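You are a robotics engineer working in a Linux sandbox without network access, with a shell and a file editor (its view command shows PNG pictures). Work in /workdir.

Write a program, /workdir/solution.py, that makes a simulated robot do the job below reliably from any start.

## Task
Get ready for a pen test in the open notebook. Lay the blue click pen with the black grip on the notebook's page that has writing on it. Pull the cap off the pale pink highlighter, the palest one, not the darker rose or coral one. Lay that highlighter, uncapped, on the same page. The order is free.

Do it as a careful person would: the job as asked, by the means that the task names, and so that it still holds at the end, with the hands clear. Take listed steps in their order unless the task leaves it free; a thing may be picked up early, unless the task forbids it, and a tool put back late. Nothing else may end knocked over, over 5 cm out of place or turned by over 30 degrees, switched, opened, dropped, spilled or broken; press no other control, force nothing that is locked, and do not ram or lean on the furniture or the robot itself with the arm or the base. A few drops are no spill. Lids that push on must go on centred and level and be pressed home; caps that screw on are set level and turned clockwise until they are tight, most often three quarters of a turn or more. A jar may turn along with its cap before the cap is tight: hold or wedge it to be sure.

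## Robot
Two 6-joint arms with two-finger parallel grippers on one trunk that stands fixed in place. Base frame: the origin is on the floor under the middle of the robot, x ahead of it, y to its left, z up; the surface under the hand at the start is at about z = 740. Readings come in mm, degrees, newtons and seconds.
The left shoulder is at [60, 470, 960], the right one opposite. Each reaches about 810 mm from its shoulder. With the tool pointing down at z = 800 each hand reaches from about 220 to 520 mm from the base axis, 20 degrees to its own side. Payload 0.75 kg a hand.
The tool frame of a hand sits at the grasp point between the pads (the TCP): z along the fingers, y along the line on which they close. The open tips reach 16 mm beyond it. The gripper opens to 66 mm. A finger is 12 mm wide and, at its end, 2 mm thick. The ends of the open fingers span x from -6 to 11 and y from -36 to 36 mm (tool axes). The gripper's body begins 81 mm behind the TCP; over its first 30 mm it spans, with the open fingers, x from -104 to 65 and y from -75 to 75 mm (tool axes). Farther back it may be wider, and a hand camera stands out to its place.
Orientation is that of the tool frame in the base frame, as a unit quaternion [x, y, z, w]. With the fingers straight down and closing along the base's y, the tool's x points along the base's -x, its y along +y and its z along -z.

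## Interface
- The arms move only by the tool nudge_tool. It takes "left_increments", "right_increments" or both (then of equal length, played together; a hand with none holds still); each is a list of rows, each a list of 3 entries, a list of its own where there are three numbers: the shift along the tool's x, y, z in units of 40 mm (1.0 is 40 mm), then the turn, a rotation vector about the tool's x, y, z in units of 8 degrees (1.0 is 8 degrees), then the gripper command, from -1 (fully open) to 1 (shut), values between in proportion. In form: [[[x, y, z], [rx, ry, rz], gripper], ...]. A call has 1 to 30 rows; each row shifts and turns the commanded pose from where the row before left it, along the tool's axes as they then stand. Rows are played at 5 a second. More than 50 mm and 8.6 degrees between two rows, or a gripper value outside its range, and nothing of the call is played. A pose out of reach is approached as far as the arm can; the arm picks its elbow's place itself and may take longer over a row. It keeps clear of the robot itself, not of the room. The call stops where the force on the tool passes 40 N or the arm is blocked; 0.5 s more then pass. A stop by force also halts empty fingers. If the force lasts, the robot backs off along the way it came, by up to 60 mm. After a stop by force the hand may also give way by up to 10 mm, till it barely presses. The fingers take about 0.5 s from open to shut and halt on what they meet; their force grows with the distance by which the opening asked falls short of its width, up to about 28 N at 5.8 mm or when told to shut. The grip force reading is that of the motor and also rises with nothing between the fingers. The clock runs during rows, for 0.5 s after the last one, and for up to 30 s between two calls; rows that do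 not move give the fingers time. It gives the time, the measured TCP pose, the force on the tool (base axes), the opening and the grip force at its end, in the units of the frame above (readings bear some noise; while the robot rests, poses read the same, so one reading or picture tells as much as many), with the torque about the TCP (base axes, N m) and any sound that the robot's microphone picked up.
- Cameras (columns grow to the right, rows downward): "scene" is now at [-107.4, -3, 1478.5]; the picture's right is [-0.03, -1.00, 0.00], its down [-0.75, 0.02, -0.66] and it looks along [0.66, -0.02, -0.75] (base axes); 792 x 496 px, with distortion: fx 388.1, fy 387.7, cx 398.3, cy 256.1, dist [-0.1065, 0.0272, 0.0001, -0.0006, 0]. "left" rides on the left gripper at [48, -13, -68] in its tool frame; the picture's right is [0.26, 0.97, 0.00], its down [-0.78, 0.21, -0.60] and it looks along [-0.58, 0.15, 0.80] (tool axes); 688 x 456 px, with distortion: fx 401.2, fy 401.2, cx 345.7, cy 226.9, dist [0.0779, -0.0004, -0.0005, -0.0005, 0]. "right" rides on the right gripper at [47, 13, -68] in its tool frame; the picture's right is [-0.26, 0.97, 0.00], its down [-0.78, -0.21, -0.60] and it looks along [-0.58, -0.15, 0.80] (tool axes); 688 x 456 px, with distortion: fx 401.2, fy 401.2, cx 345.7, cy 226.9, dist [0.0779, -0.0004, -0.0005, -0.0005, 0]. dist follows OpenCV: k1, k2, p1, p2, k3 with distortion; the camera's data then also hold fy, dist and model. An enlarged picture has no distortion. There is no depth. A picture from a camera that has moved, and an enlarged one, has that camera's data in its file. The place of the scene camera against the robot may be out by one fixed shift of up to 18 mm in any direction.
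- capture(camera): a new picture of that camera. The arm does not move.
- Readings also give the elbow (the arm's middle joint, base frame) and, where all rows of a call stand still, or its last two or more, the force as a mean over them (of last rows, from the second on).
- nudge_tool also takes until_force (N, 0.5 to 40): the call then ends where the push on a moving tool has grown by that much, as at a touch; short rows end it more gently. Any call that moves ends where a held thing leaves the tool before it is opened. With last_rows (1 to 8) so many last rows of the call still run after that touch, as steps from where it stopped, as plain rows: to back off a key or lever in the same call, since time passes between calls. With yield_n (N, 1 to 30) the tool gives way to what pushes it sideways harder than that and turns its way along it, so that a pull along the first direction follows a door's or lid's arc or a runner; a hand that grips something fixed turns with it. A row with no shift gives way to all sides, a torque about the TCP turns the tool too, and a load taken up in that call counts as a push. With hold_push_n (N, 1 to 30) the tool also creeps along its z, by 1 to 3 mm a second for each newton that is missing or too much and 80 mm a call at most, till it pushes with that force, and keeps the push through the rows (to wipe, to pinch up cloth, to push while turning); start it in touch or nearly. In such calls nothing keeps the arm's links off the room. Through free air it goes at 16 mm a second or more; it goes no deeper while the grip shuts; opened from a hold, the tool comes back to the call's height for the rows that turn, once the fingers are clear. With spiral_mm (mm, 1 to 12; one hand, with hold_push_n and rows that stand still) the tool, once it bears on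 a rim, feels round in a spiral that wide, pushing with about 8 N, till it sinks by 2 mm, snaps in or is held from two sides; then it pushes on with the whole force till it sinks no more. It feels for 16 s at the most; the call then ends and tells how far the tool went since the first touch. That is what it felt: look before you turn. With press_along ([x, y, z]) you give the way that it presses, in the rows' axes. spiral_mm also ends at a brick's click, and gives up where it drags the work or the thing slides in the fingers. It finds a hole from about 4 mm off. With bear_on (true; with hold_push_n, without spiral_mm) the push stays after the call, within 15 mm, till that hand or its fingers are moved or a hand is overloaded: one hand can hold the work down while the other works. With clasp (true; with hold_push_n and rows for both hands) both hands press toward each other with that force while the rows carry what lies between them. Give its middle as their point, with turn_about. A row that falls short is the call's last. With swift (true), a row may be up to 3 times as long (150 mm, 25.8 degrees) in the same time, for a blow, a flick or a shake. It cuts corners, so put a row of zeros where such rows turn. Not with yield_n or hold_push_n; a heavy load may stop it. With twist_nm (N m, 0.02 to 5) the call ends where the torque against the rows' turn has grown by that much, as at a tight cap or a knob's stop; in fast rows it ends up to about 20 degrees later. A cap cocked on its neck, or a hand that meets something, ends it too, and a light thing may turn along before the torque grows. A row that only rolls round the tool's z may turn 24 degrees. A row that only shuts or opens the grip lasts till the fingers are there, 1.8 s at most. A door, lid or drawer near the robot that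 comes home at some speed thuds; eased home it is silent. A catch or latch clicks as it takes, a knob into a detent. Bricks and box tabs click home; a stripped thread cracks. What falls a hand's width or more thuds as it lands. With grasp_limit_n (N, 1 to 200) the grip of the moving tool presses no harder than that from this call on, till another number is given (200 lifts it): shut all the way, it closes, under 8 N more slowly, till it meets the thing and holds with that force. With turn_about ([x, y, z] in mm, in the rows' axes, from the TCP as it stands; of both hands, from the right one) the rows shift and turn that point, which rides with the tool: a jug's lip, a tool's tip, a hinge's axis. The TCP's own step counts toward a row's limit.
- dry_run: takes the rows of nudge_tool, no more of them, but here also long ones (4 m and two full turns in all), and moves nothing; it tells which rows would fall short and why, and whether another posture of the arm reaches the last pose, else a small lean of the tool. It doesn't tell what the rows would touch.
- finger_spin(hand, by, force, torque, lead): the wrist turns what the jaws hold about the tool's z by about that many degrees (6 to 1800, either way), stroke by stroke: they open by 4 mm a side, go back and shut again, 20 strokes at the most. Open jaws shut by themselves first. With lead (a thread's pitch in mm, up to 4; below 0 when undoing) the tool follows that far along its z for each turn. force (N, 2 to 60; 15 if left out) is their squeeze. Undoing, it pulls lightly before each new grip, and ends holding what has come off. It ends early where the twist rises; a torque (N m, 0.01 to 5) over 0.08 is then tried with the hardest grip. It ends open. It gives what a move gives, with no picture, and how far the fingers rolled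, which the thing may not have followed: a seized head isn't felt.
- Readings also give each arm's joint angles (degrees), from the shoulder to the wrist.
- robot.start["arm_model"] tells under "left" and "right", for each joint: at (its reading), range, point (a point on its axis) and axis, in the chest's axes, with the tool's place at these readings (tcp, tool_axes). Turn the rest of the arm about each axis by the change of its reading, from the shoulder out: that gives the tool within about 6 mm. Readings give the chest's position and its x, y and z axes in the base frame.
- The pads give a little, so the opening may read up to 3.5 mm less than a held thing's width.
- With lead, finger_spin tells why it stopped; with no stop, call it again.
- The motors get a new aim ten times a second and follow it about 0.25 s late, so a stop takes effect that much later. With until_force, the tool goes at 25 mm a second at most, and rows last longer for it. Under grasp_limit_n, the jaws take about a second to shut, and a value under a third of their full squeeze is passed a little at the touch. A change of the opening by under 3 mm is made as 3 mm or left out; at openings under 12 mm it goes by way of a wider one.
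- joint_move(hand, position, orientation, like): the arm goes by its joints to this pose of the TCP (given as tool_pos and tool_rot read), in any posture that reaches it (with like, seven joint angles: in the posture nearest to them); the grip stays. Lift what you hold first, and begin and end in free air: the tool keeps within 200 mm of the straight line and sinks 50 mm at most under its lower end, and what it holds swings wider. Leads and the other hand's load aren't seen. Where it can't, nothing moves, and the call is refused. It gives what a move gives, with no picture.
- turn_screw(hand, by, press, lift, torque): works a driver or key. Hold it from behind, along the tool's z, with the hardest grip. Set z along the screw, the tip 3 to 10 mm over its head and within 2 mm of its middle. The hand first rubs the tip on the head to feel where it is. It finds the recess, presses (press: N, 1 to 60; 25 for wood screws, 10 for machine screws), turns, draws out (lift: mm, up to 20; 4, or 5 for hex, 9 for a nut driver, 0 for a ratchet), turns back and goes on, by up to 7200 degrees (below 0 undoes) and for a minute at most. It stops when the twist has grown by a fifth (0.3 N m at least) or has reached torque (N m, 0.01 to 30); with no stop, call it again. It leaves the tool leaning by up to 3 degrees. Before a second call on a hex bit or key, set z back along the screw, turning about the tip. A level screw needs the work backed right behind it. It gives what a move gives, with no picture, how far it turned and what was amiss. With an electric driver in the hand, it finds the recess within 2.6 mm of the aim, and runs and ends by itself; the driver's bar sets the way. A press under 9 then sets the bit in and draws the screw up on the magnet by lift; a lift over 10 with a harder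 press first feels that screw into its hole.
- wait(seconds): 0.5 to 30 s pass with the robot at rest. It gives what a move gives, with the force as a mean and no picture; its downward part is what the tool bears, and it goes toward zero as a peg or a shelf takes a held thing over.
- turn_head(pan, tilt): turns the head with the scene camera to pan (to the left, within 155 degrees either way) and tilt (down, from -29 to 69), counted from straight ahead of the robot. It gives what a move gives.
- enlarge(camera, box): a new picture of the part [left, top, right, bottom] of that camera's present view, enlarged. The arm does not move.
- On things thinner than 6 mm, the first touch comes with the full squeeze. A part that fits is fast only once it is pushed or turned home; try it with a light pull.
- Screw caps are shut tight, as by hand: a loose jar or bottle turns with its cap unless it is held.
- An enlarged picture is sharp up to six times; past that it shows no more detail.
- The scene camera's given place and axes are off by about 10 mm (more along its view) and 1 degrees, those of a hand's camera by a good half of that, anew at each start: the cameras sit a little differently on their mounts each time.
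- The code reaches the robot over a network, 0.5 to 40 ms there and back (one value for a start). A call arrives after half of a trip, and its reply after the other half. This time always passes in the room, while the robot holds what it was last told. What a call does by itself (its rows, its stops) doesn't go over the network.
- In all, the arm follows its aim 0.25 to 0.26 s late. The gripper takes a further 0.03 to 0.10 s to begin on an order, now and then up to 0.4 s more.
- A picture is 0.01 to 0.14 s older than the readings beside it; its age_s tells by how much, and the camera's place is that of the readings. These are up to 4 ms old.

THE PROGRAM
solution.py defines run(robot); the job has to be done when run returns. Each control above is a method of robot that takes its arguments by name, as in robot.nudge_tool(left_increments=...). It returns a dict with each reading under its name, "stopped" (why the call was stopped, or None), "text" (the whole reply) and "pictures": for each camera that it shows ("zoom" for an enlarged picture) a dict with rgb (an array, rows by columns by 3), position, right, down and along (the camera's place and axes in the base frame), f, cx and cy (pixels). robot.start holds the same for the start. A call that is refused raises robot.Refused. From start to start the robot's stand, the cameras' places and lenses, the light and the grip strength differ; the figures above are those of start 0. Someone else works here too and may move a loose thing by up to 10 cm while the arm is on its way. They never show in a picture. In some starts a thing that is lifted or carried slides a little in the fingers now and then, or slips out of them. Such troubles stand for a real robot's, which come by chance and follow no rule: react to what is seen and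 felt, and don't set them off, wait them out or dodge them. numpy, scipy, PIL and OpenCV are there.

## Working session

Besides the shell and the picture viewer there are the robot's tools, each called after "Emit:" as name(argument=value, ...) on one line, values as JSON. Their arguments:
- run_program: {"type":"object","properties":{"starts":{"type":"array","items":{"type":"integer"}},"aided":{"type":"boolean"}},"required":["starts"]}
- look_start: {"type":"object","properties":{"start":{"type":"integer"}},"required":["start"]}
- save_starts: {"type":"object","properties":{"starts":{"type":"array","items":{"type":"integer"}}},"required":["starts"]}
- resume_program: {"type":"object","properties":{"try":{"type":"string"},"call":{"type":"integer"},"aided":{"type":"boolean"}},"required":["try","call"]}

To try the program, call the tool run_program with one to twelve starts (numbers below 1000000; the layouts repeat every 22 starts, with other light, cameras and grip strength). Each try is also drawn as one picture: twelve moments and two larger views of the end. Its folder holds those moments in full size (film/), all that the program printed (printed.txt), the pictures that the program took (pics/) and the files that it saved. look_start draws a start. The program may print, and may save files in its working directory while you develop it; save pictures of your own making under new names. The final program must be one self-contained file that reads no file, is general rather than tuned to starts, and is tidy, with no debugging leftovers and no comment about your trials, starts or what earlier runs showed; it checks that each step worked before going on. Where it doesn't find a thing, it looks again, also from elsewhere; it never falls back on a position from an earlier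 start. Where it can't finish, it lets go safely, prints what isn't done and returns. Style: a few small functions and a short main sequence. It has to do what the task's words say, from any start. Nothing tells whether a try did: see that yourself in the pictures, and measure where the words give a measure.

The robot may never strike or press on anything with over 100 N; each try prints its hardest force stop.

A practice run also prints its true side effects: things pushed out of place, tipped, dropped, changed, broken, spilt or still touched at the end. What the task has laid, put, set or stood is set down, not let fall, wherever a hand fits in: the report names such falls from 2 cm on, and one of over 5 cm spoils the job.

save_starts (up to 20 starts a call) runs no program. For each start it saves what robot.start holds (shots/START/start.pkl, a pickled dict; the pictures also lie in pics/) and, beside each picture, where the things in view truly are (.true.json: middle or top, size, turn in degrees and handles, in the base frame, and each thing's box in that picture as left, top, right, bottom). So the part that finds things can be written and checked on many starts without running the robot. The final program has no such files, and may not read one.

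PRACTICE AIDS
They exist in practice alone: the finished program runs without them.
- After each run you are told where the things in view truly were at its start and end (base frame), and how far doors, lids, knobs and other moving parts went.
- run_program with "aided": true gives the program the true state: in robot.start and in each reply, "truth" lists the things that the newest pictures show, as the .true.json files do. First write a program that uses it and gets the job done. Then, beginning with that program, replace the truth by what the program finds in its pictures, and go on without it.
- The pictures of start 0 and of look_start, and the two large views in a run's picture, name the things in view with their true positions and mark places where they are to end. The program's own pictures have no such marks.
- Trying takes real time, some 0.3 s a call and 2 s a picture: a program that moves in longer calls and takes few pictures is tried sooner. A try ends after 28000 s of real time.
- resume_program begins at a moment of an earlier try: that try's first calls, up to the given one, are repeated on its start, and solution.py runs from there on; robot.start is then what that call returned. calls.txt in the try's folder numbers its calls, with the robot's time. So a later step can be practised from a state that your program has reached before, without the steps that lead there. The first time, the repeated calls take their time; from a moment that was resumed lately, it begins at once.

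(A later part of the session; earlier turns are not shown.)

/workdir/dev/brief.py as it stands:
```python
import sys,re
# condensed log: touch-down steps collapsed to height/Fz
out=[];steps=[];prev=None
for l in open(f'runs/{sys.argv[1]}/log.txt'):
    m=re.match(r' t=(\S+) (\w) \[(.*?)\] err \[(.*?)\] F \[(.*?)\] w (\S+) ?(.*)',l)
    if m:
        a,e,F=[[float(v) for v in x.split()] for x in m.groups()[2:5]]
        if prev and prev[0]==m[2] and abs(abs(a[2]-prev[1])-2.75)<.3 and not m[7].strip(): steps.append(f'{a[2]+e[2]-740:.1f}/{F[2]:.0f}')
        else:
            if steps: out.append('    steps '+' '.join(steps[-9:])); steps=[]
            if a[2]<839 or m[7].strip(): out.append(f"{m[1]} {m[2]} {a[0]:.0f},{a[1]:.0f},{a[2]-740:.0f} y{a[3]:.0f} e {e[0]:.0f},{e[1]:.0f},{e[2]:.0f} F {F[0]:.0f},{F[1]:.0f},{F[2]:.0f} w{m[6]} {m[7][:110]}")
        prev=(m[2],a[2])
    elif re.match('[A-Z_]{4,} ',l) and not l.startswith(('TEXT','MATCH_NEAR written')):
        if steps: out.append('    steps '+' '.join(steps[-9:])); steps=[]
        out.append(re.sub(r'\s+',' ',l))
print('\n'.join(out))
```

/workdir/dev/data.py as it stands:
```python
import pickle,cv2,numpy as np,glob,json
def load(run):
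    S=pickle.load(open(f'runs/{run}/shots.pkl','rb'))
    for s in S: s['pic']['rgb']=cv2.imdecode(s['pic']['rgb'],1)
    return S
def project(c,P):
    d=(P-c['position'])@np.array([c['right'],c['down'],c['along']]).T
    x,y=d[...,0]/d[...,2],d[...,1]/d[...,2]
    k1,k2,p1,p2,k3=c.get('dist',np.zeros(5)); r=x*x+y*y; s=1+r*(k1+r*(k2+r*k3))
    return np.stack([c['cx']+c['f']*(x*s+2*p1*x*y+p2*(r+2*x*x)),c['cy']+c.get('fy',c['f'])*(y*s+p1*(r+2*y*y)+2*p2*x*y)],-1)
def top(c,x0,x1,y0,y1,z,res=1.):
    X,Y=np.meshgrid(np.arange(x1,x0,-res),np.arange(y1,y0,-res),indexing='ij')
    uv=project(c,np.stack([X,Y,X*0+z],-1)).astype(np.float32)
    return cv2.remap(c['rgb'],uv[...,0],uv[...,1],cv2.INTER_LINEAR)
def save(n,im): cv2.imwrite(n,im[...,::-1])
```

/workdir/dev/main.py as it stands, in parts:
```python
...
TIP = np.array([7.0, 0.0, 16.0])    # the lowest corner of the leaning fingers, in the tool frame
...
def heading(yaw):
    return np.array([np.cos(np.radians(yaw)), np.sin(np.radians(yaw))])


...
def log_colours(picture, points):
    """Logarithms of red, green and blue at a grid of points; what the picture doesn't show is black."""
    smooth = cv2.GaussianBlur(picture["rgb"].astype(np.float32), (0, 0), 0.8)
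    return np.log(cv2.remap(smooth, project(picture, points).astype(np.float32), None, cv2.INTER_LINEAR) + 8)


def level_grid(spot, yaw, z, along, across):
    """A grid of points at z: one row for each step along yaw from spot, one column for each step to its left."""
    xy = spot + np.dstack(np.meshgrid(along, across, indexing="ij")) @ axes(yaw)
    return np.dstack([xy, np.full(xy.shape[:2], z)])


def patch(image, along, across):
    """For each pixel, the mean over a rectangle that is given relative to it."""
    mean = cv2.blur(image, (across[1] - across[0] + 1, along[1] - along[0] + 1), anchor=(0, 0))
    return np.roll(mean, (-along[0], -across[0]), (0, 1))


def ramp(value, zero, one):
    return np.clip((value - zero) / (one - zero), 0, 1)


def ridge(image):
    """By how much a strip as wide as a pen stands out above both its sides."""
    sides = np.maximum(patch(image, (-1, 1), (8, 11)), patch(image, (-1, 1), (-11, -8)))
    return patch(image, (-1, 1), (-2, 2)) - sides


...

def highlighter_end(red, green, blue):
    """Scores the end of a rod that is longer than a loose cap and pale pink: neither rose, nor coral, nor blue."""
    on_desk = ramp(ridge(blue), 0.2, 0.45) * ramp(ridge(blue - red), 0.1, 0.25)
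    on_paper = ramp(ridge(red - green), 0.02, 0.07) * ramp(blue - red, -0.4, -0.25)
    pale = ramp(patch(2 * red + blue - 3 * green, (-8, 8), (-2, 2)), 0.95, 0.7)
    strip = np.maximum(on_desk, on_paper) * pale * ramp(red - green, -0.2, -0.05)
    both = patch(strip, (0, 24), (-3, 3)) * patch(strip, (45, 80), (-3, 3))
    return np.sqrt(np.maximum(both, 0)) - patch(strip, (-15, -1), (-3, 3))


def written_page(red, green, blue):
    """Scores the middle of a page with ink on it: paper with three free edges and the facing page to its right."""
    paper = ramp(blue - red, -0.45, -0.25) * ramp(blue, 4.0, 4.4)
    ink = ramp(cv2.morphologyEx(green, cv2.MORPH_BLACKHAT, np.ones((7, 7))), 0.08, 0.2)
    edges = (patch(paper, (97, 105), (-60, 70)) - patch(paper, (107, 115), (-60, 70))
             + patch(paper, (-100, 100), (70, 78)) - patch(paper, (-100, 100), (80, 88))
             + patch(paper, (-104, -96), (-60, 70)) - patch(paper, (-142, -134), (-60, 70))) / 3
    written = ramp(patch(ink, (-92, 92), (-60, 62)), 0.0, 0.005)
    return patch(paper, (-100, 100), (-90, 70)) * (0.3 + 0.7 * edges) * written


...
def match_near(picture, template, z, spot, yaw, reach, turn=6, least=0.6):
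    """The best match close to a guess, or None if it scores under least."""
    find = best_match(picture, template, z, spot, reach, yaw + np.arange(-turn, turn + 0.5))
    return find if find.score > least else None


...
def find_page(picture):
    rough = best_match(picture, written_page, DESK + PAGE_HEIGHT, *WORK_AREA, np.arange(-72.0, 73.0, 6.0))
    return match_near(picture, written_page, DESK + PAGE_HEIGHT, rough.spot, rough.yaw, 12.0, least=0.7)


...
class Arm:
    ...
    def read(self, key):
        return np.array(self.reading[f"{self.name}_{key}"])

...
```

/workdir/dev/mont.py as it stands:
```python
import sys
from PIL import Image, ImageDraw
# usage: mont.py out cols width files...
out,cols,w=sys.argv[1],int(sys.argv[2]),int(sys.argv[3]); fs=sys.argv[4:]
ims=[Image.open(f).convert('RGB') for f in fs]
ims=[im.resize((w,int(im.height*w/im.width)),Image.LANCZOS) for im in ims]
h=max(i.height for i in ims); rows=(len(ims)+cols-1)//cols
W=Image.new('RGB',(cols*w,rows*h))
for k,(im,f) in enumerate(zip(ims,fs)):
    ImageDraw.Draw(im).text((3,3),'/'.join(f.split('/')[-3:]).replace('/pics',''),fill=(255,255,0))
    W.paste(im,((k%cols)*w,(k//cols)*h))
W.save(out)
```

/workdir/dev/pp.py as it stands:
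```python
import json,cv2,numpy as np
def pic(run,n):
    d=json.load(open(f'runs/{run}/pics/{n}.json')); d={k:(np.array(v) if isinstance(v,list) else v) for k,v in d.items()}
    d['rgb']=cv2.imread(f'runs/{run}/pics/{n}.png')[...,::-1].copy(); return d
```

```bash
cd /workdir; for s in 22 23 25 29; do echo == $s; python3 dev/brief.py 014_start$s | grep -B7 -m1 "MATCH_NEAR highlighter_end None" | cut -c1-190; ls runs/014_start$s/pics | grep -E "(left|right).png" | tr '\n' ' ' | cut -c1-260; echo; done
```

```text
== 22
14.5 l 266,82,70 y0 e -1,7,-8 F -7,15,1 w66.0  
MATCH_NEAR highlighter_end (0.83 [330.7 95.3] -3.0) 
LOOK_AT left (highlighter [402.7 98.7] -0.0 145.0 0.0) 
16.6 l 305,99,21 y-3 e 1,2,-2 F 2,-4,4 w66.0  
MATCH_NEAR highlighter_end (0.49 [339.6 104.1] -4.0) 
LOOK_AT left (highlighter [411.8 106.4] -0.0 145.0 0.0) 
17.4 l 314,106,21 y-4 e -1,4,-7 F 2,-8,1 w66.0  
MATCH_NEAR highlighter_end None 
000_left.png 000_right.png 004_left.png 009_right.png 015_left.png 017_left.png 019_left.png 

== 23
MATCH_NEAR highlighter_end (0.96 [414. 36.] 180.0) 
MATCH_NEAR highlighter_end (0.93 [270. 36.] 360.0) 
SURVEY ((0.95 [ 533.9 -109.9] 9.0) (pen [311. -65.2] -1.0 138.0 0.0) (highlighter [342. 36.] -0.0 144.0 0.0) [340. -15.]) 
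15.0 r 256,36,70 y-0 e 1,-4,-8 F -8,-21,2 w65.9  
MATCH_NEAR highlighter_end (0.88 [288.2 48.5] -5.0) 
LOOK_AT right (highlighter [358.6 51.1] -0.0 144.0 0.0) 
17.3 r 299,51,21 y-5 e 0,-4,-8 F -3,-23,6 w65.9  
MATCH_NEAR highlighter_end None 
000_left.png 000_right.png 004_left.png 009_right.png 015_right.png 017_right.png 

== 25
MATCH_NEAR highlighter_end (0.96 [473. 105.] 179.0) 
MATCH_NEAR highlighter_end (0.94 [327. 106.5] 359.0) 
SURVEY ((0.97 [591.3 -42.4] 9.0) (pen [570.6 -27.5] 6.0 138.0 13.0) (highlighter [400. 105.8] -0.61 146.0 0.0) [340. -15.]) 
88.7 l 259,107,70 y-1 e -0,6,-5 F -6,11,1 w66.0  
MATCH_NEAR highlighter_end (0.87 [338.9 102.4] -0.61) 
LOOK_AT left (highlighter [409.9 101.7] -0.61 142.0 0.0) 
91.0 l 314,103,21 y-1 e 1,1,-3 F 1,-2,4 w66.0  
MATCH_NEAR highlighter_end None 
000_left.png 000_right.png 004_left.png 009_right.png 015_right.png 025_right.png 027_right.png 044_right.png 101_left.png 104_left.png 119_left.png 122_left.png 136_left.png 139_left.png 153_left.png 155_left.png 170_left.png 172_left.png 187_left.png 189_lef

== 29
MATCH_NEAR highlighter_end (0.95 [284. 47.] 360.0) 
SURVEY ((0.98 [525.1 -97.4] 9.0) (pen [494.6 -77.5] 8.0 138.0 13.0) (highlighter [352.5 47. ] -0.0 137.0 0.0) [340. -15.]) 
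STALE highlighter 
76.7 l 256,-12,70 y12 e 1,6,-6 F -9,20,1 w66.0  
MATCH_NEAR highlighter_end (0.58 [302.3 56.4] 6.0) 
LOOK_AT left (highlighter [365. 75.6] 12.0 142.0 0.0) 
79.0 l 300,56,21 y6 e 0,6,-16 F 3,-13,-5 w66.0  
MATCH_NEAR highlighter_end None 
000_left.png 000_right.png 004_left.png 009_right.png 015_right.png 025_right.png 027_right.png 084_left.png 086_left.png 102_left.png 104_left.png 119_left.png 122_left.png 136_left.png 139_left.png 153_left.png 155_left.png 158_left.png 172_left.png 174_left
```

```bash
cd /workdir && python3 dev/mont.py dev/o1.png 2 620 runs/014_start22/pics/019_left.png runs/014_start23/pics/017_right.png runs/014_start25/pics/104_left.png runs/014_start29/pics/086_left.png
```

```text
(no output)
```

View /workdir/dev/o1.png

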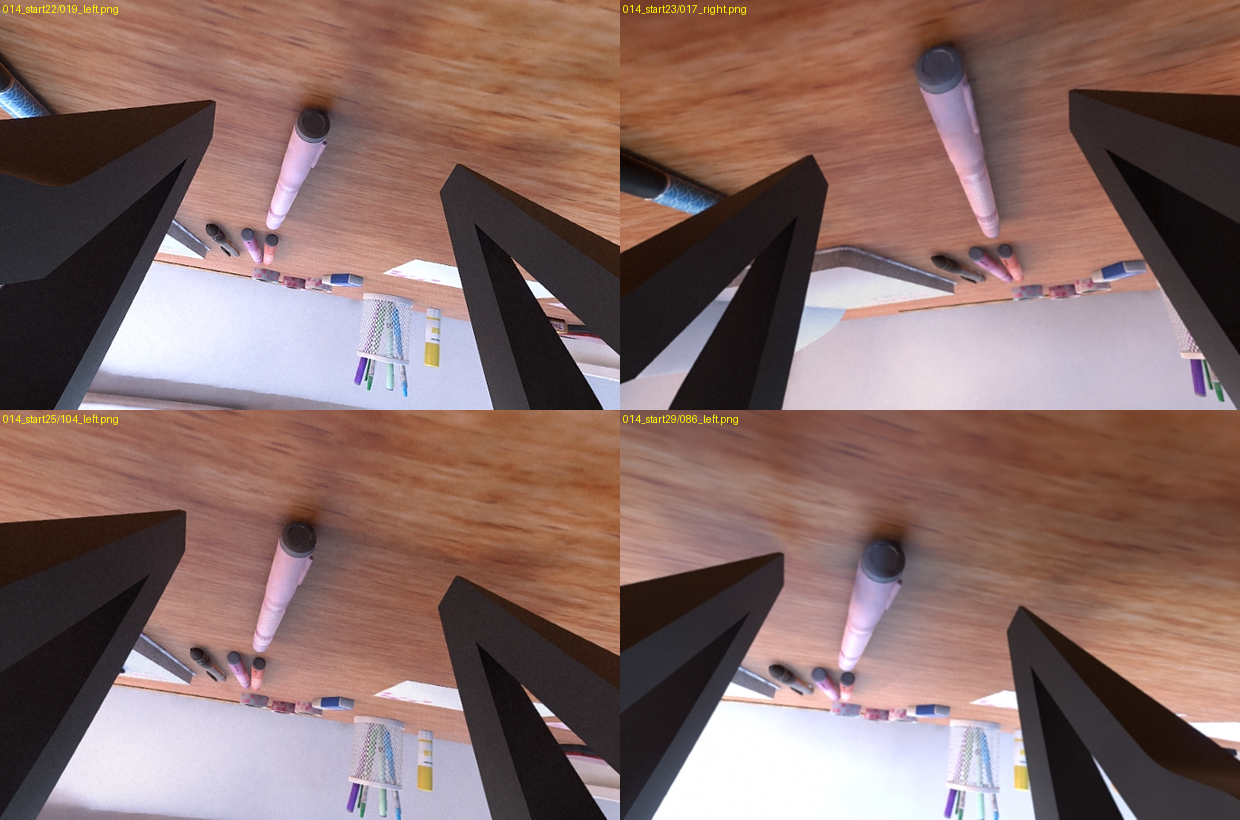

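```bash
cd /workdir && cat > dev/looks.py <<'E'
# gather hand-camera looks (picture, tip, yaw) from runs, tagged by the log's order
import sys,glob,re,pickle; sys.path.insert(0,'dev')
from pp import pic
exec(open('dev/main.py').read())
CAM={'left':(np.array([48,-13,-68.]),np.array([[0.26,0.97,0],[-0.78,0.21,-0.60],[-0.58,0.15,0.80]])),'right':(np.array([47,13,-68.]),np.array([[-0.26,0.97,0],[-0.78,-0.21,-0.60],[-0.58,-0.15,0.80]]))}
out=[]
for d in sorted(glob.glob('runs/01[0-9]_*')+glob.glob('runs/02*')):
    r=d.split('/')[1]
    try: lines=open(d+'/log.txt').read().split('\n')
    except FileNotFoundError: continue
    # looks in the log: a hand move, then a match, then LOOK_AT (or None)
    L=[]
    for i,l in enumerate(lines):
        m=re.match(r'MATCH_NEAR (pen_junction|highlighter_end)',l)
        if m and lines[i-1].startswith(' t='):
            a=re.match(r' t=(\S+) (\w) \[(.*?)\] err \[(.*?)\]',lines[i-1]); aim=np.array(a[3].split(),float)+np.array(a[4].split(),float)
            if aim[2]<850: L.append((a[2],aim,m[1],l))
    seen=set()
    for f in sorted(glob.glob(d+'/pics/*left.png')+glob.glob(d+'/pics/*right.png')):
        n=f.split('/')[-1][:-4]; h=n.split('_')[1]
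        if n.startswith('000'): continue
        p=pic(r,n); c,A=CAM[h]; R=np.array([p['right'],p['down'],p['along']]).T@A
        tip=p['position']-R@c+R@TIP
        c=[x for x in L if x[0]==h[0] and np.linalg.norm(x[1][:3]-tip)<4]
        if c and (h,*np.round(tip/3)) not in seen:
            seen.add((h,*np.round(tip/3))); x=c[0]
            out.append(dict(run=r,n=n,tip=tip,yaw=x[1][3],kind=x[2],log=x[3]))
pickle.dump(out,open('dev/looks.pkl','wb')); print(len(out),Counter((o['kind'],o['tip'][2]<785) for o in out))
E
python3 dev/looks.py; cat > dev/t10.py <<'E'
import sys,pickle; sys.path.insert(0,'dev')
from pp import pic
from data import save
exec(open('dev/main.py').read())
O=[o for o in pickle.load(open('dev/looks.pkl','rb')) if o['kind']=='highlighter_end' and o['tip'][2]<775]
seen=set(); cols=[]
for o in O:
    k=(o['run'][4:],o['n'][4:])
    if k in seen: continue
    seen.add(k)
    p=pic(o['run'],o['n'])
    v=log_colours(p,level_grid(o['tip'][:2],o['yaw'],744,np.arange(130,-35,-1.),np.arange(25,-25,-1.))); R,G,B=cv2.split(v)
    g=lambda a:np.dstack([np.clip(a,0,255)]*3)
    cols.append(np.vstack([np.exp(v)-8,g((B-G)*400+150),g((B-R)*220+190),g((B-4)*160)]))
print(len(cols))
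save('dev/o1.png',np.hstack(cols[-34:]).clip(0,255).astype('u1'))
E
python3 dev/t10.py
```

```text
219 Counter({('highlighter_end', np.True_): 85, ('highlighter_end', np.False_): 56, ('pen_junction', np.True_): 44, ('pen_junction', np.False_): 34})
34
```

View /workdir/dev/o1.png

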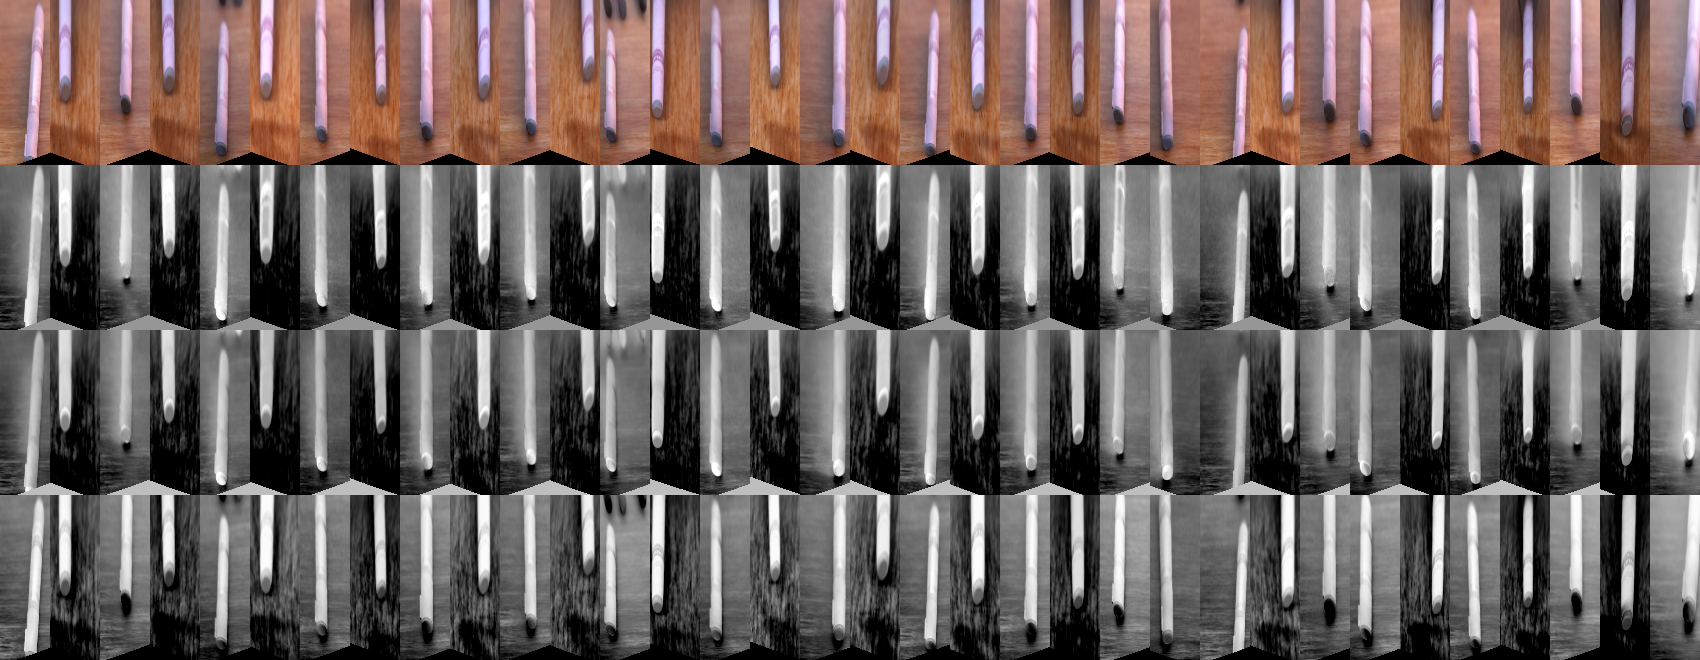

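```bash
cd /workdir && cat > dev/t11.py <<'E'
import sys,pickle; sys.path.insert(0,'dev')
from pp import pic
exec(open('dev/main.py').read())
np.set_printoptions(precision=2,suppress=True,linewidth=200)
def probe(r,g,b):
    s=ramp(ridge(b-g),0.02,0.12)
    return patch(s,(0,60),(-3,3))-patch(s,(-15,-1),(-3,3))
O=[o for o in pickle.load(open('dev/looks.pkl','rb')) if o['kind']=='highlighter_end']
rows=[]
for o in O:
    p=pic(o['run'],o['n']); close=o['tip'][2]<785
    f=match_near(p,probe,742,o['tip'][:2]+(15 if close else 55)*heading(o['yaw']),o['yaw'],45,12,0.5)
    if not f: print('none',o['run'],o['n'],o['log'][26:]); continue
    v=log_colours(p,level_grid(f.spot,f.yaw,742,np.arange(-5,85.),np.arange(-20,21.))); R,G,B=cv2.split(v)
    m=lambda a,i,j:a[i+5:j+5,19:22].mean()
    rows.append((o['run'][:3]+'s'+o['run'][9:]+' '+o['n'],close,np.array([m(ridge(B-G),2,20),m(ridge(B-G),45,75),m(2*R+B-3*G,2,20),m(2*R+B-3*G,20,45),m(2*R+B-3*G,45,75),m(B,25,75),m(R-G,2,10)])))
for c in (True,False):
    A=np.array([r[2] for r in rows if r[1]==c]); print('close' if c else 'far',len(A)); print(np.percentile(A,[0,5,50,95,100],axis=0))
for r in rows:
    if r[2][1]<0.07 or r[2][4]>0.8: print(r)
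E
python3 dev/t11.py
```

```text
none 011_start9 192_right  (0.85 [ 496.2 -163.7] 16.0)
none 011_start9 228_left  None
none 011_start9 250_left  None
none 011_start9 271_left  None
none 011_start9 292_left  None
none 011_start9 314_right  (0.82 [ 494.6 -163.8] 15.75)
none 011_start9 316_right  (0.76 [ 502.6 -154.6] 14.75)
none 011_start9 318_right  (0.8 [ 501.1 -153. ] 14.75)
close 83
[[ 0.03  0.09  0.24  0.18  0.28  5.03 -0.05]
 [ 0.09  0.14  0.29  0.27  0.34  5.23  0.04]
 [ 0.26  0.19  0.42  0.47  0.45  5.43  0.22]
 [ 0.4   0.46  0.51  0.55  0.57  5.53  0.32]
 [ 0.41  0.54  0.64  0.57  0.65  5.54  0.42]]
far 50
[[ 0.07  0.04  0.25  0.12  0.18  5.34 -0.05]
 [ 0.33  0.2   0.27  0.25  0.3   5.35 -0.02]
 [ 0.38  0.29  0.34  0.38  0.42  5.5   0.03]
 [ 0.45  0.51  0.47  0.49  0.62  5.56  0.3 ]
 [ 0.46  0.54  0.49  0.55  0.69  5.57  0.37]]
('014s26 223_right', np.False_, array([0.37, 0.06, 0.38, 0.47, 0.69, 5.35, 0.12], dtype=float32))
('014s26 232_right', np.False_, array([0.39, 0.04, 0.31, 0.36, 0.61, 5.34, 0.1 ], dtype=float32))
```

```bash
cd /workdir && cat > dev/t12.py <<'E'
# colours of the highlighter and its look-alikes in the survey zooms
import sys,glob; sys.path.insert(0,'dev')
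from pp import pic
exec(open('dev/main.py').read())
np.set_printoptions(precision=2,suppress=True,linewidth=200)
res={k:[] for k in('pale','rose','coral','brown')}
# offsets of the rods' middles from the page's middle, and their yaws
REL={'pale':((-185,146),0),'rose':((4,138),7),'coral':((9,154),3),'brown':((-4,109),9)}
for f in sorted(glob.glob('runs/01[0-4]*/pics/012_zoom.png')):
    r=f.split('/')[1]; p=pic(r,'012_zoom'); pg=find_page(p)
    for k,(d,yaw) in REL.items():
        best=None
        v=log_colours(p,level_grid(pg.spot+d,yaw,745,np.arange(-30,30.),np.arange(-25,26.))); R,G,B=cv2.split(v)
        key={'pale':B,'rose':B,'coral':R-G+0.3*(B-G),'brown':-R}[k][:,17:34].mean(0); j=17+key.argmax()
        m=lambda a:a[3:-3,j-1:j+2].mean()
        res[k].append([m(ridge(B-G)),m(2*R+B-3*G),m(B),m(ridge(B)),m(R-G)])
for k,A in res.items(): print(k,len(A)); print(np.percentile(A,[0,50,100],axis=0))
E
python3 dev/t12.py
```

```text
pale 21
[[0.34 0.44 5.17 1.11 0.11]
 [0.41 0.5  5.31 1.17 0.15]
 [0.46 0.57 5.49 1.24 0.2 ]]
rose 21
[[0.27 0.82 5.09 0.93 0.24]
 [0.3  0.94 5.26 0.97 0.32]
 [0.33 0.98 5.44 1.03 0.35]]
coral 21
[[-0.34  1.01  4.1  -0.97  0.49]
 [-0.31  1.08  4.64 -0.51  0.55]
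 [ 0.01  1.12  4.87  0.42  0.58]]
brown 21
[[ 0.12  0.31  3.7  -0.38  0.15]
 [ 0.14  0.45  3.88 -0.28  0.24]
 [ 0.17  0.48  4.15 -0.19  0.27]]
```

```bash
cd /workdir && python3 - <<'E'
s=open('dev/main.py').read()
i=s.index('def highlighter_end('); j=s.index('def written_page(')
s=s[:i]+'''def highlighter_end(red, green, blue):
    """Scores the end of a rod that is longer than a loose cap and pale pink: neither rose, nor coral, nor dark."""
    on_desk = ramp(ridge(blue - green), 0.02, 0.1) * ramp(blue - green, -0.25, -0.15)
    on_paper = ramp(ridge(red - green), 0.02, 0.07) * ramp(blue - red, -0.4, -0.25)
    strip = np.maximum(on_desk, on_paper) * ramp(red - green, -0.3, -0.15)
    pale = ramp(patch(2 * red + blue - 3 * green, (15, 75), (-2, 2)), 0.85, 0.63)
    light = patch(ramp(blue, 4.4, 4.8), (25, 75), (-2, 2))
    both = patch(strip, (0, 24), (-3, 3)) * patch(strip, (45, 75), (-3, 3))
    return np.sqrt(np.maximum(both, 0)) * pale * light - patch(strip, (-15, -1), (-3, 3))


'''+s[j:]
open('dev/main.py','w').write(s)
E
cat > dev/t13.py <<'E'
import sys,pickle; sys.path.insert(0,'dev')
from pp import pic
from data import save
exec(open('dev/main.py').read())
np.set_printoptions(precision=2,suppress=True,linewidth=200)
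S={}; tiles=[]; seen=set()
for o in pickle.load(open('dev/looks.pkl','rb')):
    p=pic(o['run'],o['n']); close=o['tip'][2]<785; c=o['tip'][:2]+(15 if close else 55)*heading(o['yaw'])
    T=highlighter_end if o['kind']=='highlighter_end' else pen_junction
    f=max((match_near(p,T,742,c,o['yaw']+d,50,14,-9) for d in ((0,) if T is highlighter_end else (0,180))),key=lambda f:f.score)
    S.setdefault((o['kind'],bool(close)),[]).append(f.score)
    if f.score<0.7: print(o['run'],o['n'],close,o['kind'],round(float(f.score),2),o['log'][-32:])
    k=(o['run'][4:],o['n'][4:])
    if close and T is highlighter_end and k not in seen:
        seen.add(k); im=np.exp(log_colours(p,level_grid(f.spot,f.yaw,742,np.arange(45,-15,-.5),np.arange(12,-12,-.5))))-8
        im[90,:10]=im[90,-10:]=(0,255,0); im[100:,24]=(0,255,0); tiles.append(im)
for k,v in S.items(): print(k,len(v),np.percentile(v,[0,5,25,50,100]))
save('dev/o1.png',np.hstack(tiles[-34:]).clip(0,255).astype('u1'))
E
python3 dev/t13.py
```

```text
011_start5 017_right True pen_junction 0.61 unction (0.59 [319.4   1.6] 4.0)
011_start9 228_left False highlighter_end 0.62 MATCH_NEAR highlighter_end None
011_start9 250_left False highlighter_end 0.62 MATCH_NEAR highlighter_end None
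011_start9 271_left False highlighter_end 0.58 MATCH_NEAR highlighter_end None
011_start9 292_left False highlighter_end 0.61 MATCH_NEAR highlighter_end None
011_start9 316_right True highlighter_end 0.56 end (0.76 [ 502.6 -154.6] 14.75)
012_start10 035_right True pen_junction 0.66 unction (0.69 [315.9   9.9] 0.0)
012_start14 017_right True pen_junction 0.69 nction (0.68 [301.8   2.1] -4.0)
012_start8 048_right True pen_junction 0.44 junction (0.5 [321.4   3.2] 3.0)
014_start24 062_right True pen_junction 0.62 unction (0.62 [366.7  -5.7] 0.0)
014_start26 234_right True highlighter_end 0.69 _end (0.86 [ 383.5 -149.3] 31.0)
014_start26 254_right True highlighter_end 0.61 _end (0.79 [ 387.3 -147.8] 30.0)
014_start27 096_right True pen_junction 0.5 unction (0.52 [421.3 -11.4] 8.0)
014_start28 015_right False pen_junction 0.07 MATCH_NEAR pen_junction None
014_start28 063_right True pen_junction 0.28 MATCH_NEAR pen_junction None
('pen_junction', False) 34 [0.07 0.87 0.94 0.97 0.99]
('pen_junction', True) 44 [0.28 0.52 0.73 0.78 0.95]
('highlighter_end', False) 56 [0.58 0.62 0.96 0.98 0.99]
('highlighter_end', True) 85 [0.56 0.73 0.89 0.95 0.98]
```

View /workdir/dev/o1.png

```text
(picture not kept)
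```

```bash
cd /workdir && python3 dev/brief.py 014_start26 | grep -v MATCH | sed -n '/PULL_APART/,$p' | cut -c1-175 | grep -vE "^[0-9.]+ r .* w66" | head -90
```

```text
PULL_APART None 
147.3 l 342,76,30 y-91 e -5,6,-17 F 9,-9,-7 w10.2  
    steps 12.7/2 12.3/3 10.1/5 7.8/4 6.9/5 6.5/9 6.2/12 6.2/8 6.2/3
TOUCH left 746.2 
    steps 6.2/2 6.1/-1 6.2/-3 6.3/-5 6.5/-8 6.5/-9 7.0/-12
164.3 l 338,79,26 y-91 e -5,7,-18 F 7,-8,-10 w30.4  
172.9 r 337,-87,57 y85 e -1,-5,-18 F 6,7,-9 w9.1  
DROP 11 right 
177.1 r 491,-140,47 y4 e -2,-4,-7 F -12,-12,3 w0.0  
184.2 r 491,-140,47 y4 e -2,-4,-7 F -4,-3,-0 w30.0  
SURVEY ((0.96 [ 549.5 -104.1] 9.0) (pen [531.2 -82. ] 3.0 138.0 13.0) (highlighter [ 460.3 -107.8] -152.0 125.0 13.0) [340. -21.]) 
LOOK_AT right (highlighter [ 439.6 -121.8] -152.0 125.0 13.0) 
SURVEY ((0.96 [ 549.5 -104.1] 9.0) (pen [531.2 -82. ] 3.0 138.0 13.0) (highlighter [ 460.3 -107.8] -152.0 125.0 13.0) [340. -21.]) 
LOOK_AT right (highlighter [ 437.8 -120.5] -152.0 125.0 13.0) 
LOOK_AT right (highlighter [ 439.5 -121.4] -152.0 125.0 13.0) 
210.1 r 440,-121,37 y31 e -4,-5,-6 F -10,-9,5 w30.1  
210.8 r 443,-117,37 y31 e -2,-4,-5 F -10,-11,4 w30.1  
    steps 25.0/4 22.0/4 18.4/4 15.2/4 13.6/5 13.6/10 13.7/12 13.5/6 13.6/2
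TOUCH right 740.67 
221.7 r 438,-119,58 y31 e -4,-6,-23 F 5,4,-9 w30.1  
LOOK_AT right (highlighter [ 443.2 -119.5] -152.0 125.0 13.0) 
226.3 r 443,-120,35 y30 e -5,-4,-5 F -9,-10,6 w30.4  
227.0 r 449,-115,35 y30 e -5,-4,-6 F -11,-9,6 w30.4  
    steps 22.9/7 21.5/6 18.6/6 17.6/6 14.9/6 13.6/8 13.6/11 13.5/8 13.4/2
TOUCH right 740.59 
236.4 r 445,-114,18 y30 e -0,-4,-4 F -3,-4,3 w9.2  
GRIP right ((highlighter [ 443.2 -119.5] -152.0 125.0 13.0) -2.13) 
237.8 r 445,-114,55 y30 e -4,-6,-21 F 8,7,-10 w9.2  
239.5 r 517,-145,45 y11 e -6,-2,-6 F -12,-10,4 w9.2  
240.2 r 517,-145,37 y11 e -5,-3,-6 F -11,-9,6 w9.2  
240.9 r 522,-141,37 y11 e -5,-2,-5 F -12,-12,4 w9.2  
    steps 20.8/5 18.1/4 15.1/5 14.5/8 13.3/10 13.2/14 13.2/10 13.2/6 13.3/3
TOUCH right 740.21 
    steps 13.4/-2 13.4/-3 13.5/-6 13.5/-6 13.6/-7 13.7/-8 13.9/-9 14.7/-10
259.5 r 517,-141,38 y11 e -4,-6,-23 F -0,0,1 w30.1  
SURVEY ((0.99 [ 531.6 -116.1] 9.0) (pen [459.5 44.2] 263.0 138.0 0.0) (highlighter [ 508.9 -158.4] -167.0 125.0 13.0) [340. -19.]) 
272.9 r 452,-13,71 y85 e -4,-6,-9 F -17,-12,3 w65.8  
LOOK_AT right (pen [467.3 69.5] 263.0 138.0 0.0) 
SURVEY ((0.99 [ 531.6 -116.1] 9.0) (pen [459.5 44.2] 263.0 138.0 0.0) (highlighter [ 508.9 -158.4] -167.0 125.0 13.0) [340. -15.]) 
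288.3 r 452,-13,71 y82 e -5,-2,-7 F -15,-13,2 w65.8  
LOOK_AT right (pen [469.6 69.2] 263.0 138.0 0.0) 
290.2 r 468,56,22 y83 e -3,-4,-8 F -20,-20,6 w65.8  
LOOK_AT right (pen [469. 64.2] 263.0 138.0 0.0) 
291.4 r 469,64,22 y83 e -1,-3,-10 F -22,-23,5 w30.2  
292.1 r 470,67,22 y83 e -1,-3,-9 F -21,-23,5 w30.1  
    steps 11.9/10 11.5/10 11.6/10 11.4/13 11.3/11 11.4/9 11.3/7 10.2/7 9.9/4
TOUCH right 751.37 
304.3 r 469,58,52 y83 e -6,-8,-35 F 6,7,-8 w30.2  
305.2 r 467,51,29 y83 e -5,-2,-16 F 17,18,-0 w65.5  
LOOK_AT right (pen [463.4 50.9] 263.0 138.0 0.0) 
LOOK_AT right (pen [461.1 45.2] 263.0 138.0 0.0) 
307.3 r 461,45,29 y80 e -6,-7,-20 F -9,-12,2 w30.0  
308.0 r 468,52,29 y80 e -3,-4,-8 F -19,-20,4 w30.0  
308.7 r 464,49,29 y80 e -3,-3,-15 F 13,11,-2 w30.0  
    steps 13.1/5 11.4/6 11.0/9 10.6/8 10.1/10 9.5/11 9.4/8 9.4/6 9.4/4
TOUCH right 749.52 
324.5 r 464,49,13 y80 e -2,1,-4 F -1,-0,4 w8.0  
GRIP right ((pen [461.1 45.2] 263.0 138.0 0.0) -4.51) 
326.1 r 464,49,62 y80 e -6,-4,-38 F -1,-2,5 w0.0 stopped in row 5 (right hand): the held thing left the tool; the commanded pose is now the measured one 
331.8 r 458,45,24 y80 e 1,-2,-5 F 4,2,0 w30.0  
SURVEY ((0.99 [ 533.5 -114.9] 9.0) (pen [458.6 44.3] 246.0 138.0 0.0) (highlighter [ 510.6 -157.1] -167.0 125.0 13.0) [340. -15.]) 
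348.3 r 435,-9,78 y63 e -1,-7,-7 F -12,-12,5 w64.3  
LOOK_AT right (pen [457.7 48.9] 246.0 138.0 0.0) 
350.1 r 452,37,29 y64 e 2,-8,-7 F -14,-16,5 w64.3  
LOOK_AT right (pen [457.4 43.4] 246.0 138.0 0.0) 
351.3 r 457,43,29 y64 e 2,-7,-7 F -15,-18,6 w29.8  
352.1 r 456,50,29 y64 e 2,-8,-7 F -15,-19,3 w29.8  
    steps 10.2/9 10.5/9 10.3/10 10.0/11 9.9/12 9.8/10 9.8/6 9.8/6 9.9/4
TOUCH right 749.88 
363.7 r 455,51,16 y64 e 3,-4,-6 F -3,-2,3 w0.0  
370.1 r 455,51,16 y64 e 2,-4,-6 F -8,-8,1 w30.2  
SURVEY ((0.99 [ 533.5 -114.9] 9.0) (pen [455.5 44.6] 246.0 138.0 0.0) (highlighter [ 510.6 -157.1] -167.0 125.0 13.0) [340. -15.]) 
LOOK_AT right (pen [456. 49.8] 246.0 138.0 0.0) 
LOOK_AT right (pen [454.5 42.8] 246.0 138.0 0.0) 
388.1 r 454,43,29 y65 e -2,-4,-11 F -15,-17,5 w29.9  
388.8 r 457,47,29 y65 e -1,-5,-11 F -15,-18,5 w29.9  
    steps 10.3/6 6.3/6 3.9/6 1.6/8 0.8/8 0.8/9 0.7/12 0.7/9 0.7/3
TOUCH right 740.73 
398.0 r 456,48,45 y65 e -7,-11,-40 F -1,-1,-8 w29.9  
398.9 r 449,31,22 y65 e -2,-2,-17 F 15,19,-3 w65.6  
LOOK_AT right (pen [464.2 57.1] 246.0 138.0 0.0) 
399.9 r 459,45,22 y64 e -1,-7,-12 F -14,-18,5 w65.5  
LOOK_AT right (pen [464.5 56.9] 246.0 138.0 0.0) 
401.1 r 464,57,22 y65 e -1,-8,-12 F -17,-20,4 w30.0  
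401.9 r 466,64,22 y65 e -1,-8,-12 F -18,-21,5 w30.0  
    steps 2.0/6 0.5/8 0.5/8 0.5/10 0.5/13 0.4/10 0.4/8 0.4/6 0.5/3
TOUCH right 740.54 
411.6 r 466,64,16 y65 e -2,-5,-16 F -11,-13,4 w8.6  
GRIP right ((pen [464.5 56.9] 246.0 138.0 0.0) -1.81) 
412.9 r 466,64,54 y65 e -6,-10,-42 F -5,-4,-8 w8.6  
```

```bash
cd /workdir && ls runs/014_start26/pics | grep png | sed -n '16,40p' | tr '\n' ' '; ls runs/014_start26/film; grep -E "thud|click|sound" runs/014_start26/log.txt | head
```

```text
099_left.png 118_left.png 139_right.png 141_right.png 157_right.png 174_right.png 220_scene.png 221_zoom.png 223_right.png 229_scene.png 230_zoom.png 232_right.png 234_right.png 254_right.png 270_right.png 304_scene.png 305_zoom.png 307_right.png 313_scene.png 314_zoom.png 316_right.png 318_right.png 339_right.png 341_right.png 371_scene.png 00_0s.png
01_20s.png
02_53s.png
03_70s.png
04_105s.png
05_135s.png
06_190s.png
07_224s.png
08_281s.png
09_340s.png
10_420s.png
11_439s.png
```

```bash
cd /workdir && P=runs/014_start26/pics; python3 dev/mont.py dev/o1.png 3 560 $P/221_zoom.png $P/234_right.png $P/254_right.png $P/270_right.png $P/305_zoom.png $P/371_scene.png; grep -n -A2 -B2 "t=22[1-6]" runs/014_start26/log.txt | cut -c1-170
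```

```text
256- t=220.2 r [ 437.9 -118.9  755.9   31.    35. ] err [ 0.8 -1.6 -2.3  0.7 -2.2] F [2.3 3.1 2.3] w 30.1  
257-TOUCH right 740.67
258: t=221.7 r [ 437.9 -118.9  797.7   31.    35. ] err [ -4.5  -6.4 -23.   -0.1  -4.3] F [ 5.1  3.7 -9.1] w 30.1  
259: t=223.7 r [ 362.3 -162.5  774.7   31.    35. ] err [ -3.   -6.1 -13.9  -0.2  -9.7] F [ 8.6  9.3 -9.2] w 66.0  
260-MATCH_NEAR highlighter_end (0.79 [ 387.3 -147.8] 30.0)
261-LOOK_AT right (highlighter [ 443.2 -119.5] -152.0 125.0 13.0)
262: t=226.3 r [ 443.2 -119.5  774.7   30.    35. ] err [-5.3 -4.1 -5.2  0.3 -2.8] F [-9.4 -9.6  6.1] w 30.4  
263- t=227.0 r [ 448.6 -115.4  774.7   30.    35. ] err [-5.  -4.5 -5.9  0.1 -2.4] F [-10.6  -8.8   5.9] w 30.4  
264- t=227.7 r [ 448.4 -115.2  772.2   30.    35. ] err [-3.9 -5.  -5.9 -0.  -2.4] F [ -8.8 -10.3   7. ] w 30.4  
```

View /workdir/dev/o1.png

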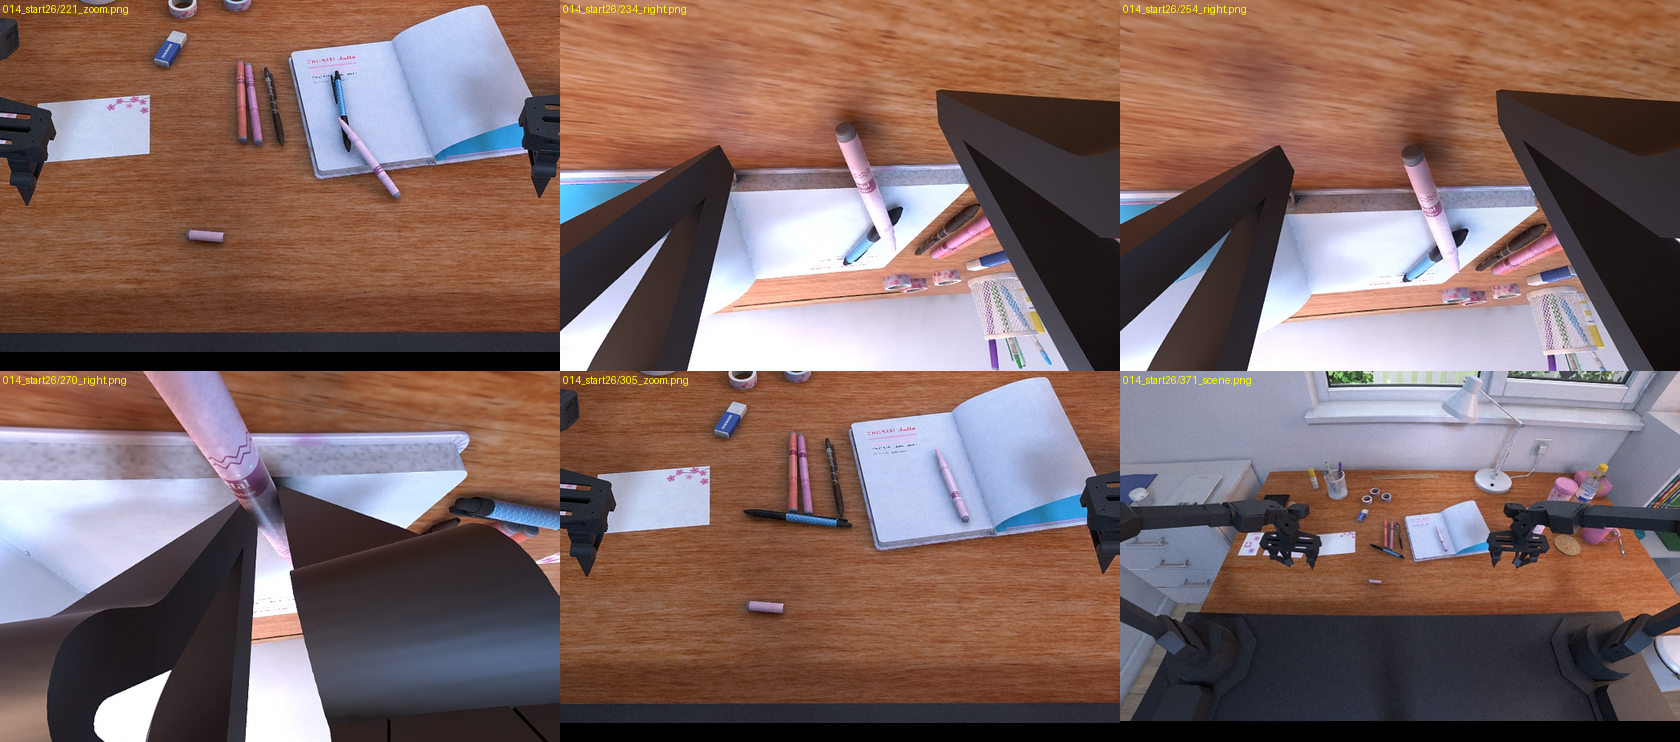

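```bash
cd /workdir && cat > dev/t14.py <<'E'
import sys,pickle; sys.path.insert(0,'dev')
from pp import pic
from data import save
exec(open('dev/main.py').read())
np.set_printoptions(precision=2,suppress=True,linewidth=200)
T=[]
for o in pickle.load(open('dev/looks.pkl','rb')):
    if o['kind']!='pen_junction' or o['tip'][2]>785: continue
    p=pic(o['run'],o['n']); c=o['tip'][:2]+15*heading(o['yaw'])
    f=max((match_near(p,pen_junction,747,c,o['yaw']+d,50,14,-9) for d in (0,180)),key=lambda f:f.score)
    v=log_colours(p,level_grid(f.spot,f.yaw,747,np.arange(-50,70.),np.arange(-20,21.))); R,G,B=cv2.split(v)
    g=lambda a:np.dstack([np.clip(a,0,255)]*3)
    barrel = ramp(ridge(B-R), 0.1, 0.3) * ramp(B-R, 0.27, 0.45) * ramp(B, 3.9, 4.4)
    grip = ramp(ridge(-np.maximum(R,B)), 0.15, 0.5) * (1 - barrel)
    m=lambda a,i,j:a[i+50:j+50,19:22].mean()
    st=np.array([m(B-R,8,20),m(B-R,25,45),m(G-R,8,20),m(G-R,25,45),m(B,8,45),m(B-R,-25,-8),m(G-R,-25,-8),m(B,-25,-8)])
    T.append((f.score,o['run'][:3]+'s'+o['run'][9:]+' '+o['n'],st,np.vstack([(np.exp(v)-8)[::-1],np.dstack([grip*255,barrel*255,barrel*0])[::-1],g((G-R)*300+130)[::-1]])))
T.sort(key=lambda t:t[0])
for t in T[:7]: print(round(float(t[0]),2),t[1],t[2])
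print(np.percentile([t[2] for t in T],[0,10,50,90,100],axis=0))
save('dev/o1.png',cv2.resize(np.hstack([t[3] for t in T[:14]+T[-6:]]).clip(0,255).astype('u1'),None,fx=1.8,fy=1.8))
E
python3 dev/t14.py
```

```text
0.23 014s28 063_right [ 0.37  0.25  0.14  0.07  4.83  0.07 -0.04  4.08]
0.48 012s8 048_right [0.42 0.4  0.18 0.17 5.36 0.21 0.06 4.57]
0.51 014s27 096_right [0.72 0.71 0.39 0.38 5.11 0.25 0.07 4.03]
0.57 011s5 017_right [0.37 0.39 0.19 0.19 5.25 0.11 0.01 4.02]
0.63 014s24 062_right [0.58 0.54 0.3  0.28 5.36 0.19 0.04 4.07]
0.65 012s14 017_right [ 0.51  0.43  0.27  0.23  5.39  0.13 -0.    3.7 ]
0.66 014s28 081_right [ 0.51  0.42  0.25  0.2   5.14  0.08 -0.03  3.76]
[[ 0.37  0.25  0.14  0.07  4.83  0.02 -0.05  3.64]
 [ 0.42  0.43  0.21  0.2   5.13  0.04 -0.04  3.77]
 [ 0.5   0.5   0.26  0.25  5.35  0.2   0.05  4.08]
 [ 0.71  0.75  0.41  0.44  5.44  0.26  0.09  4.4 ]
 [ 0.77  0.78  0.44  0.47  5.47  0.29  0.12  4.57]]
```

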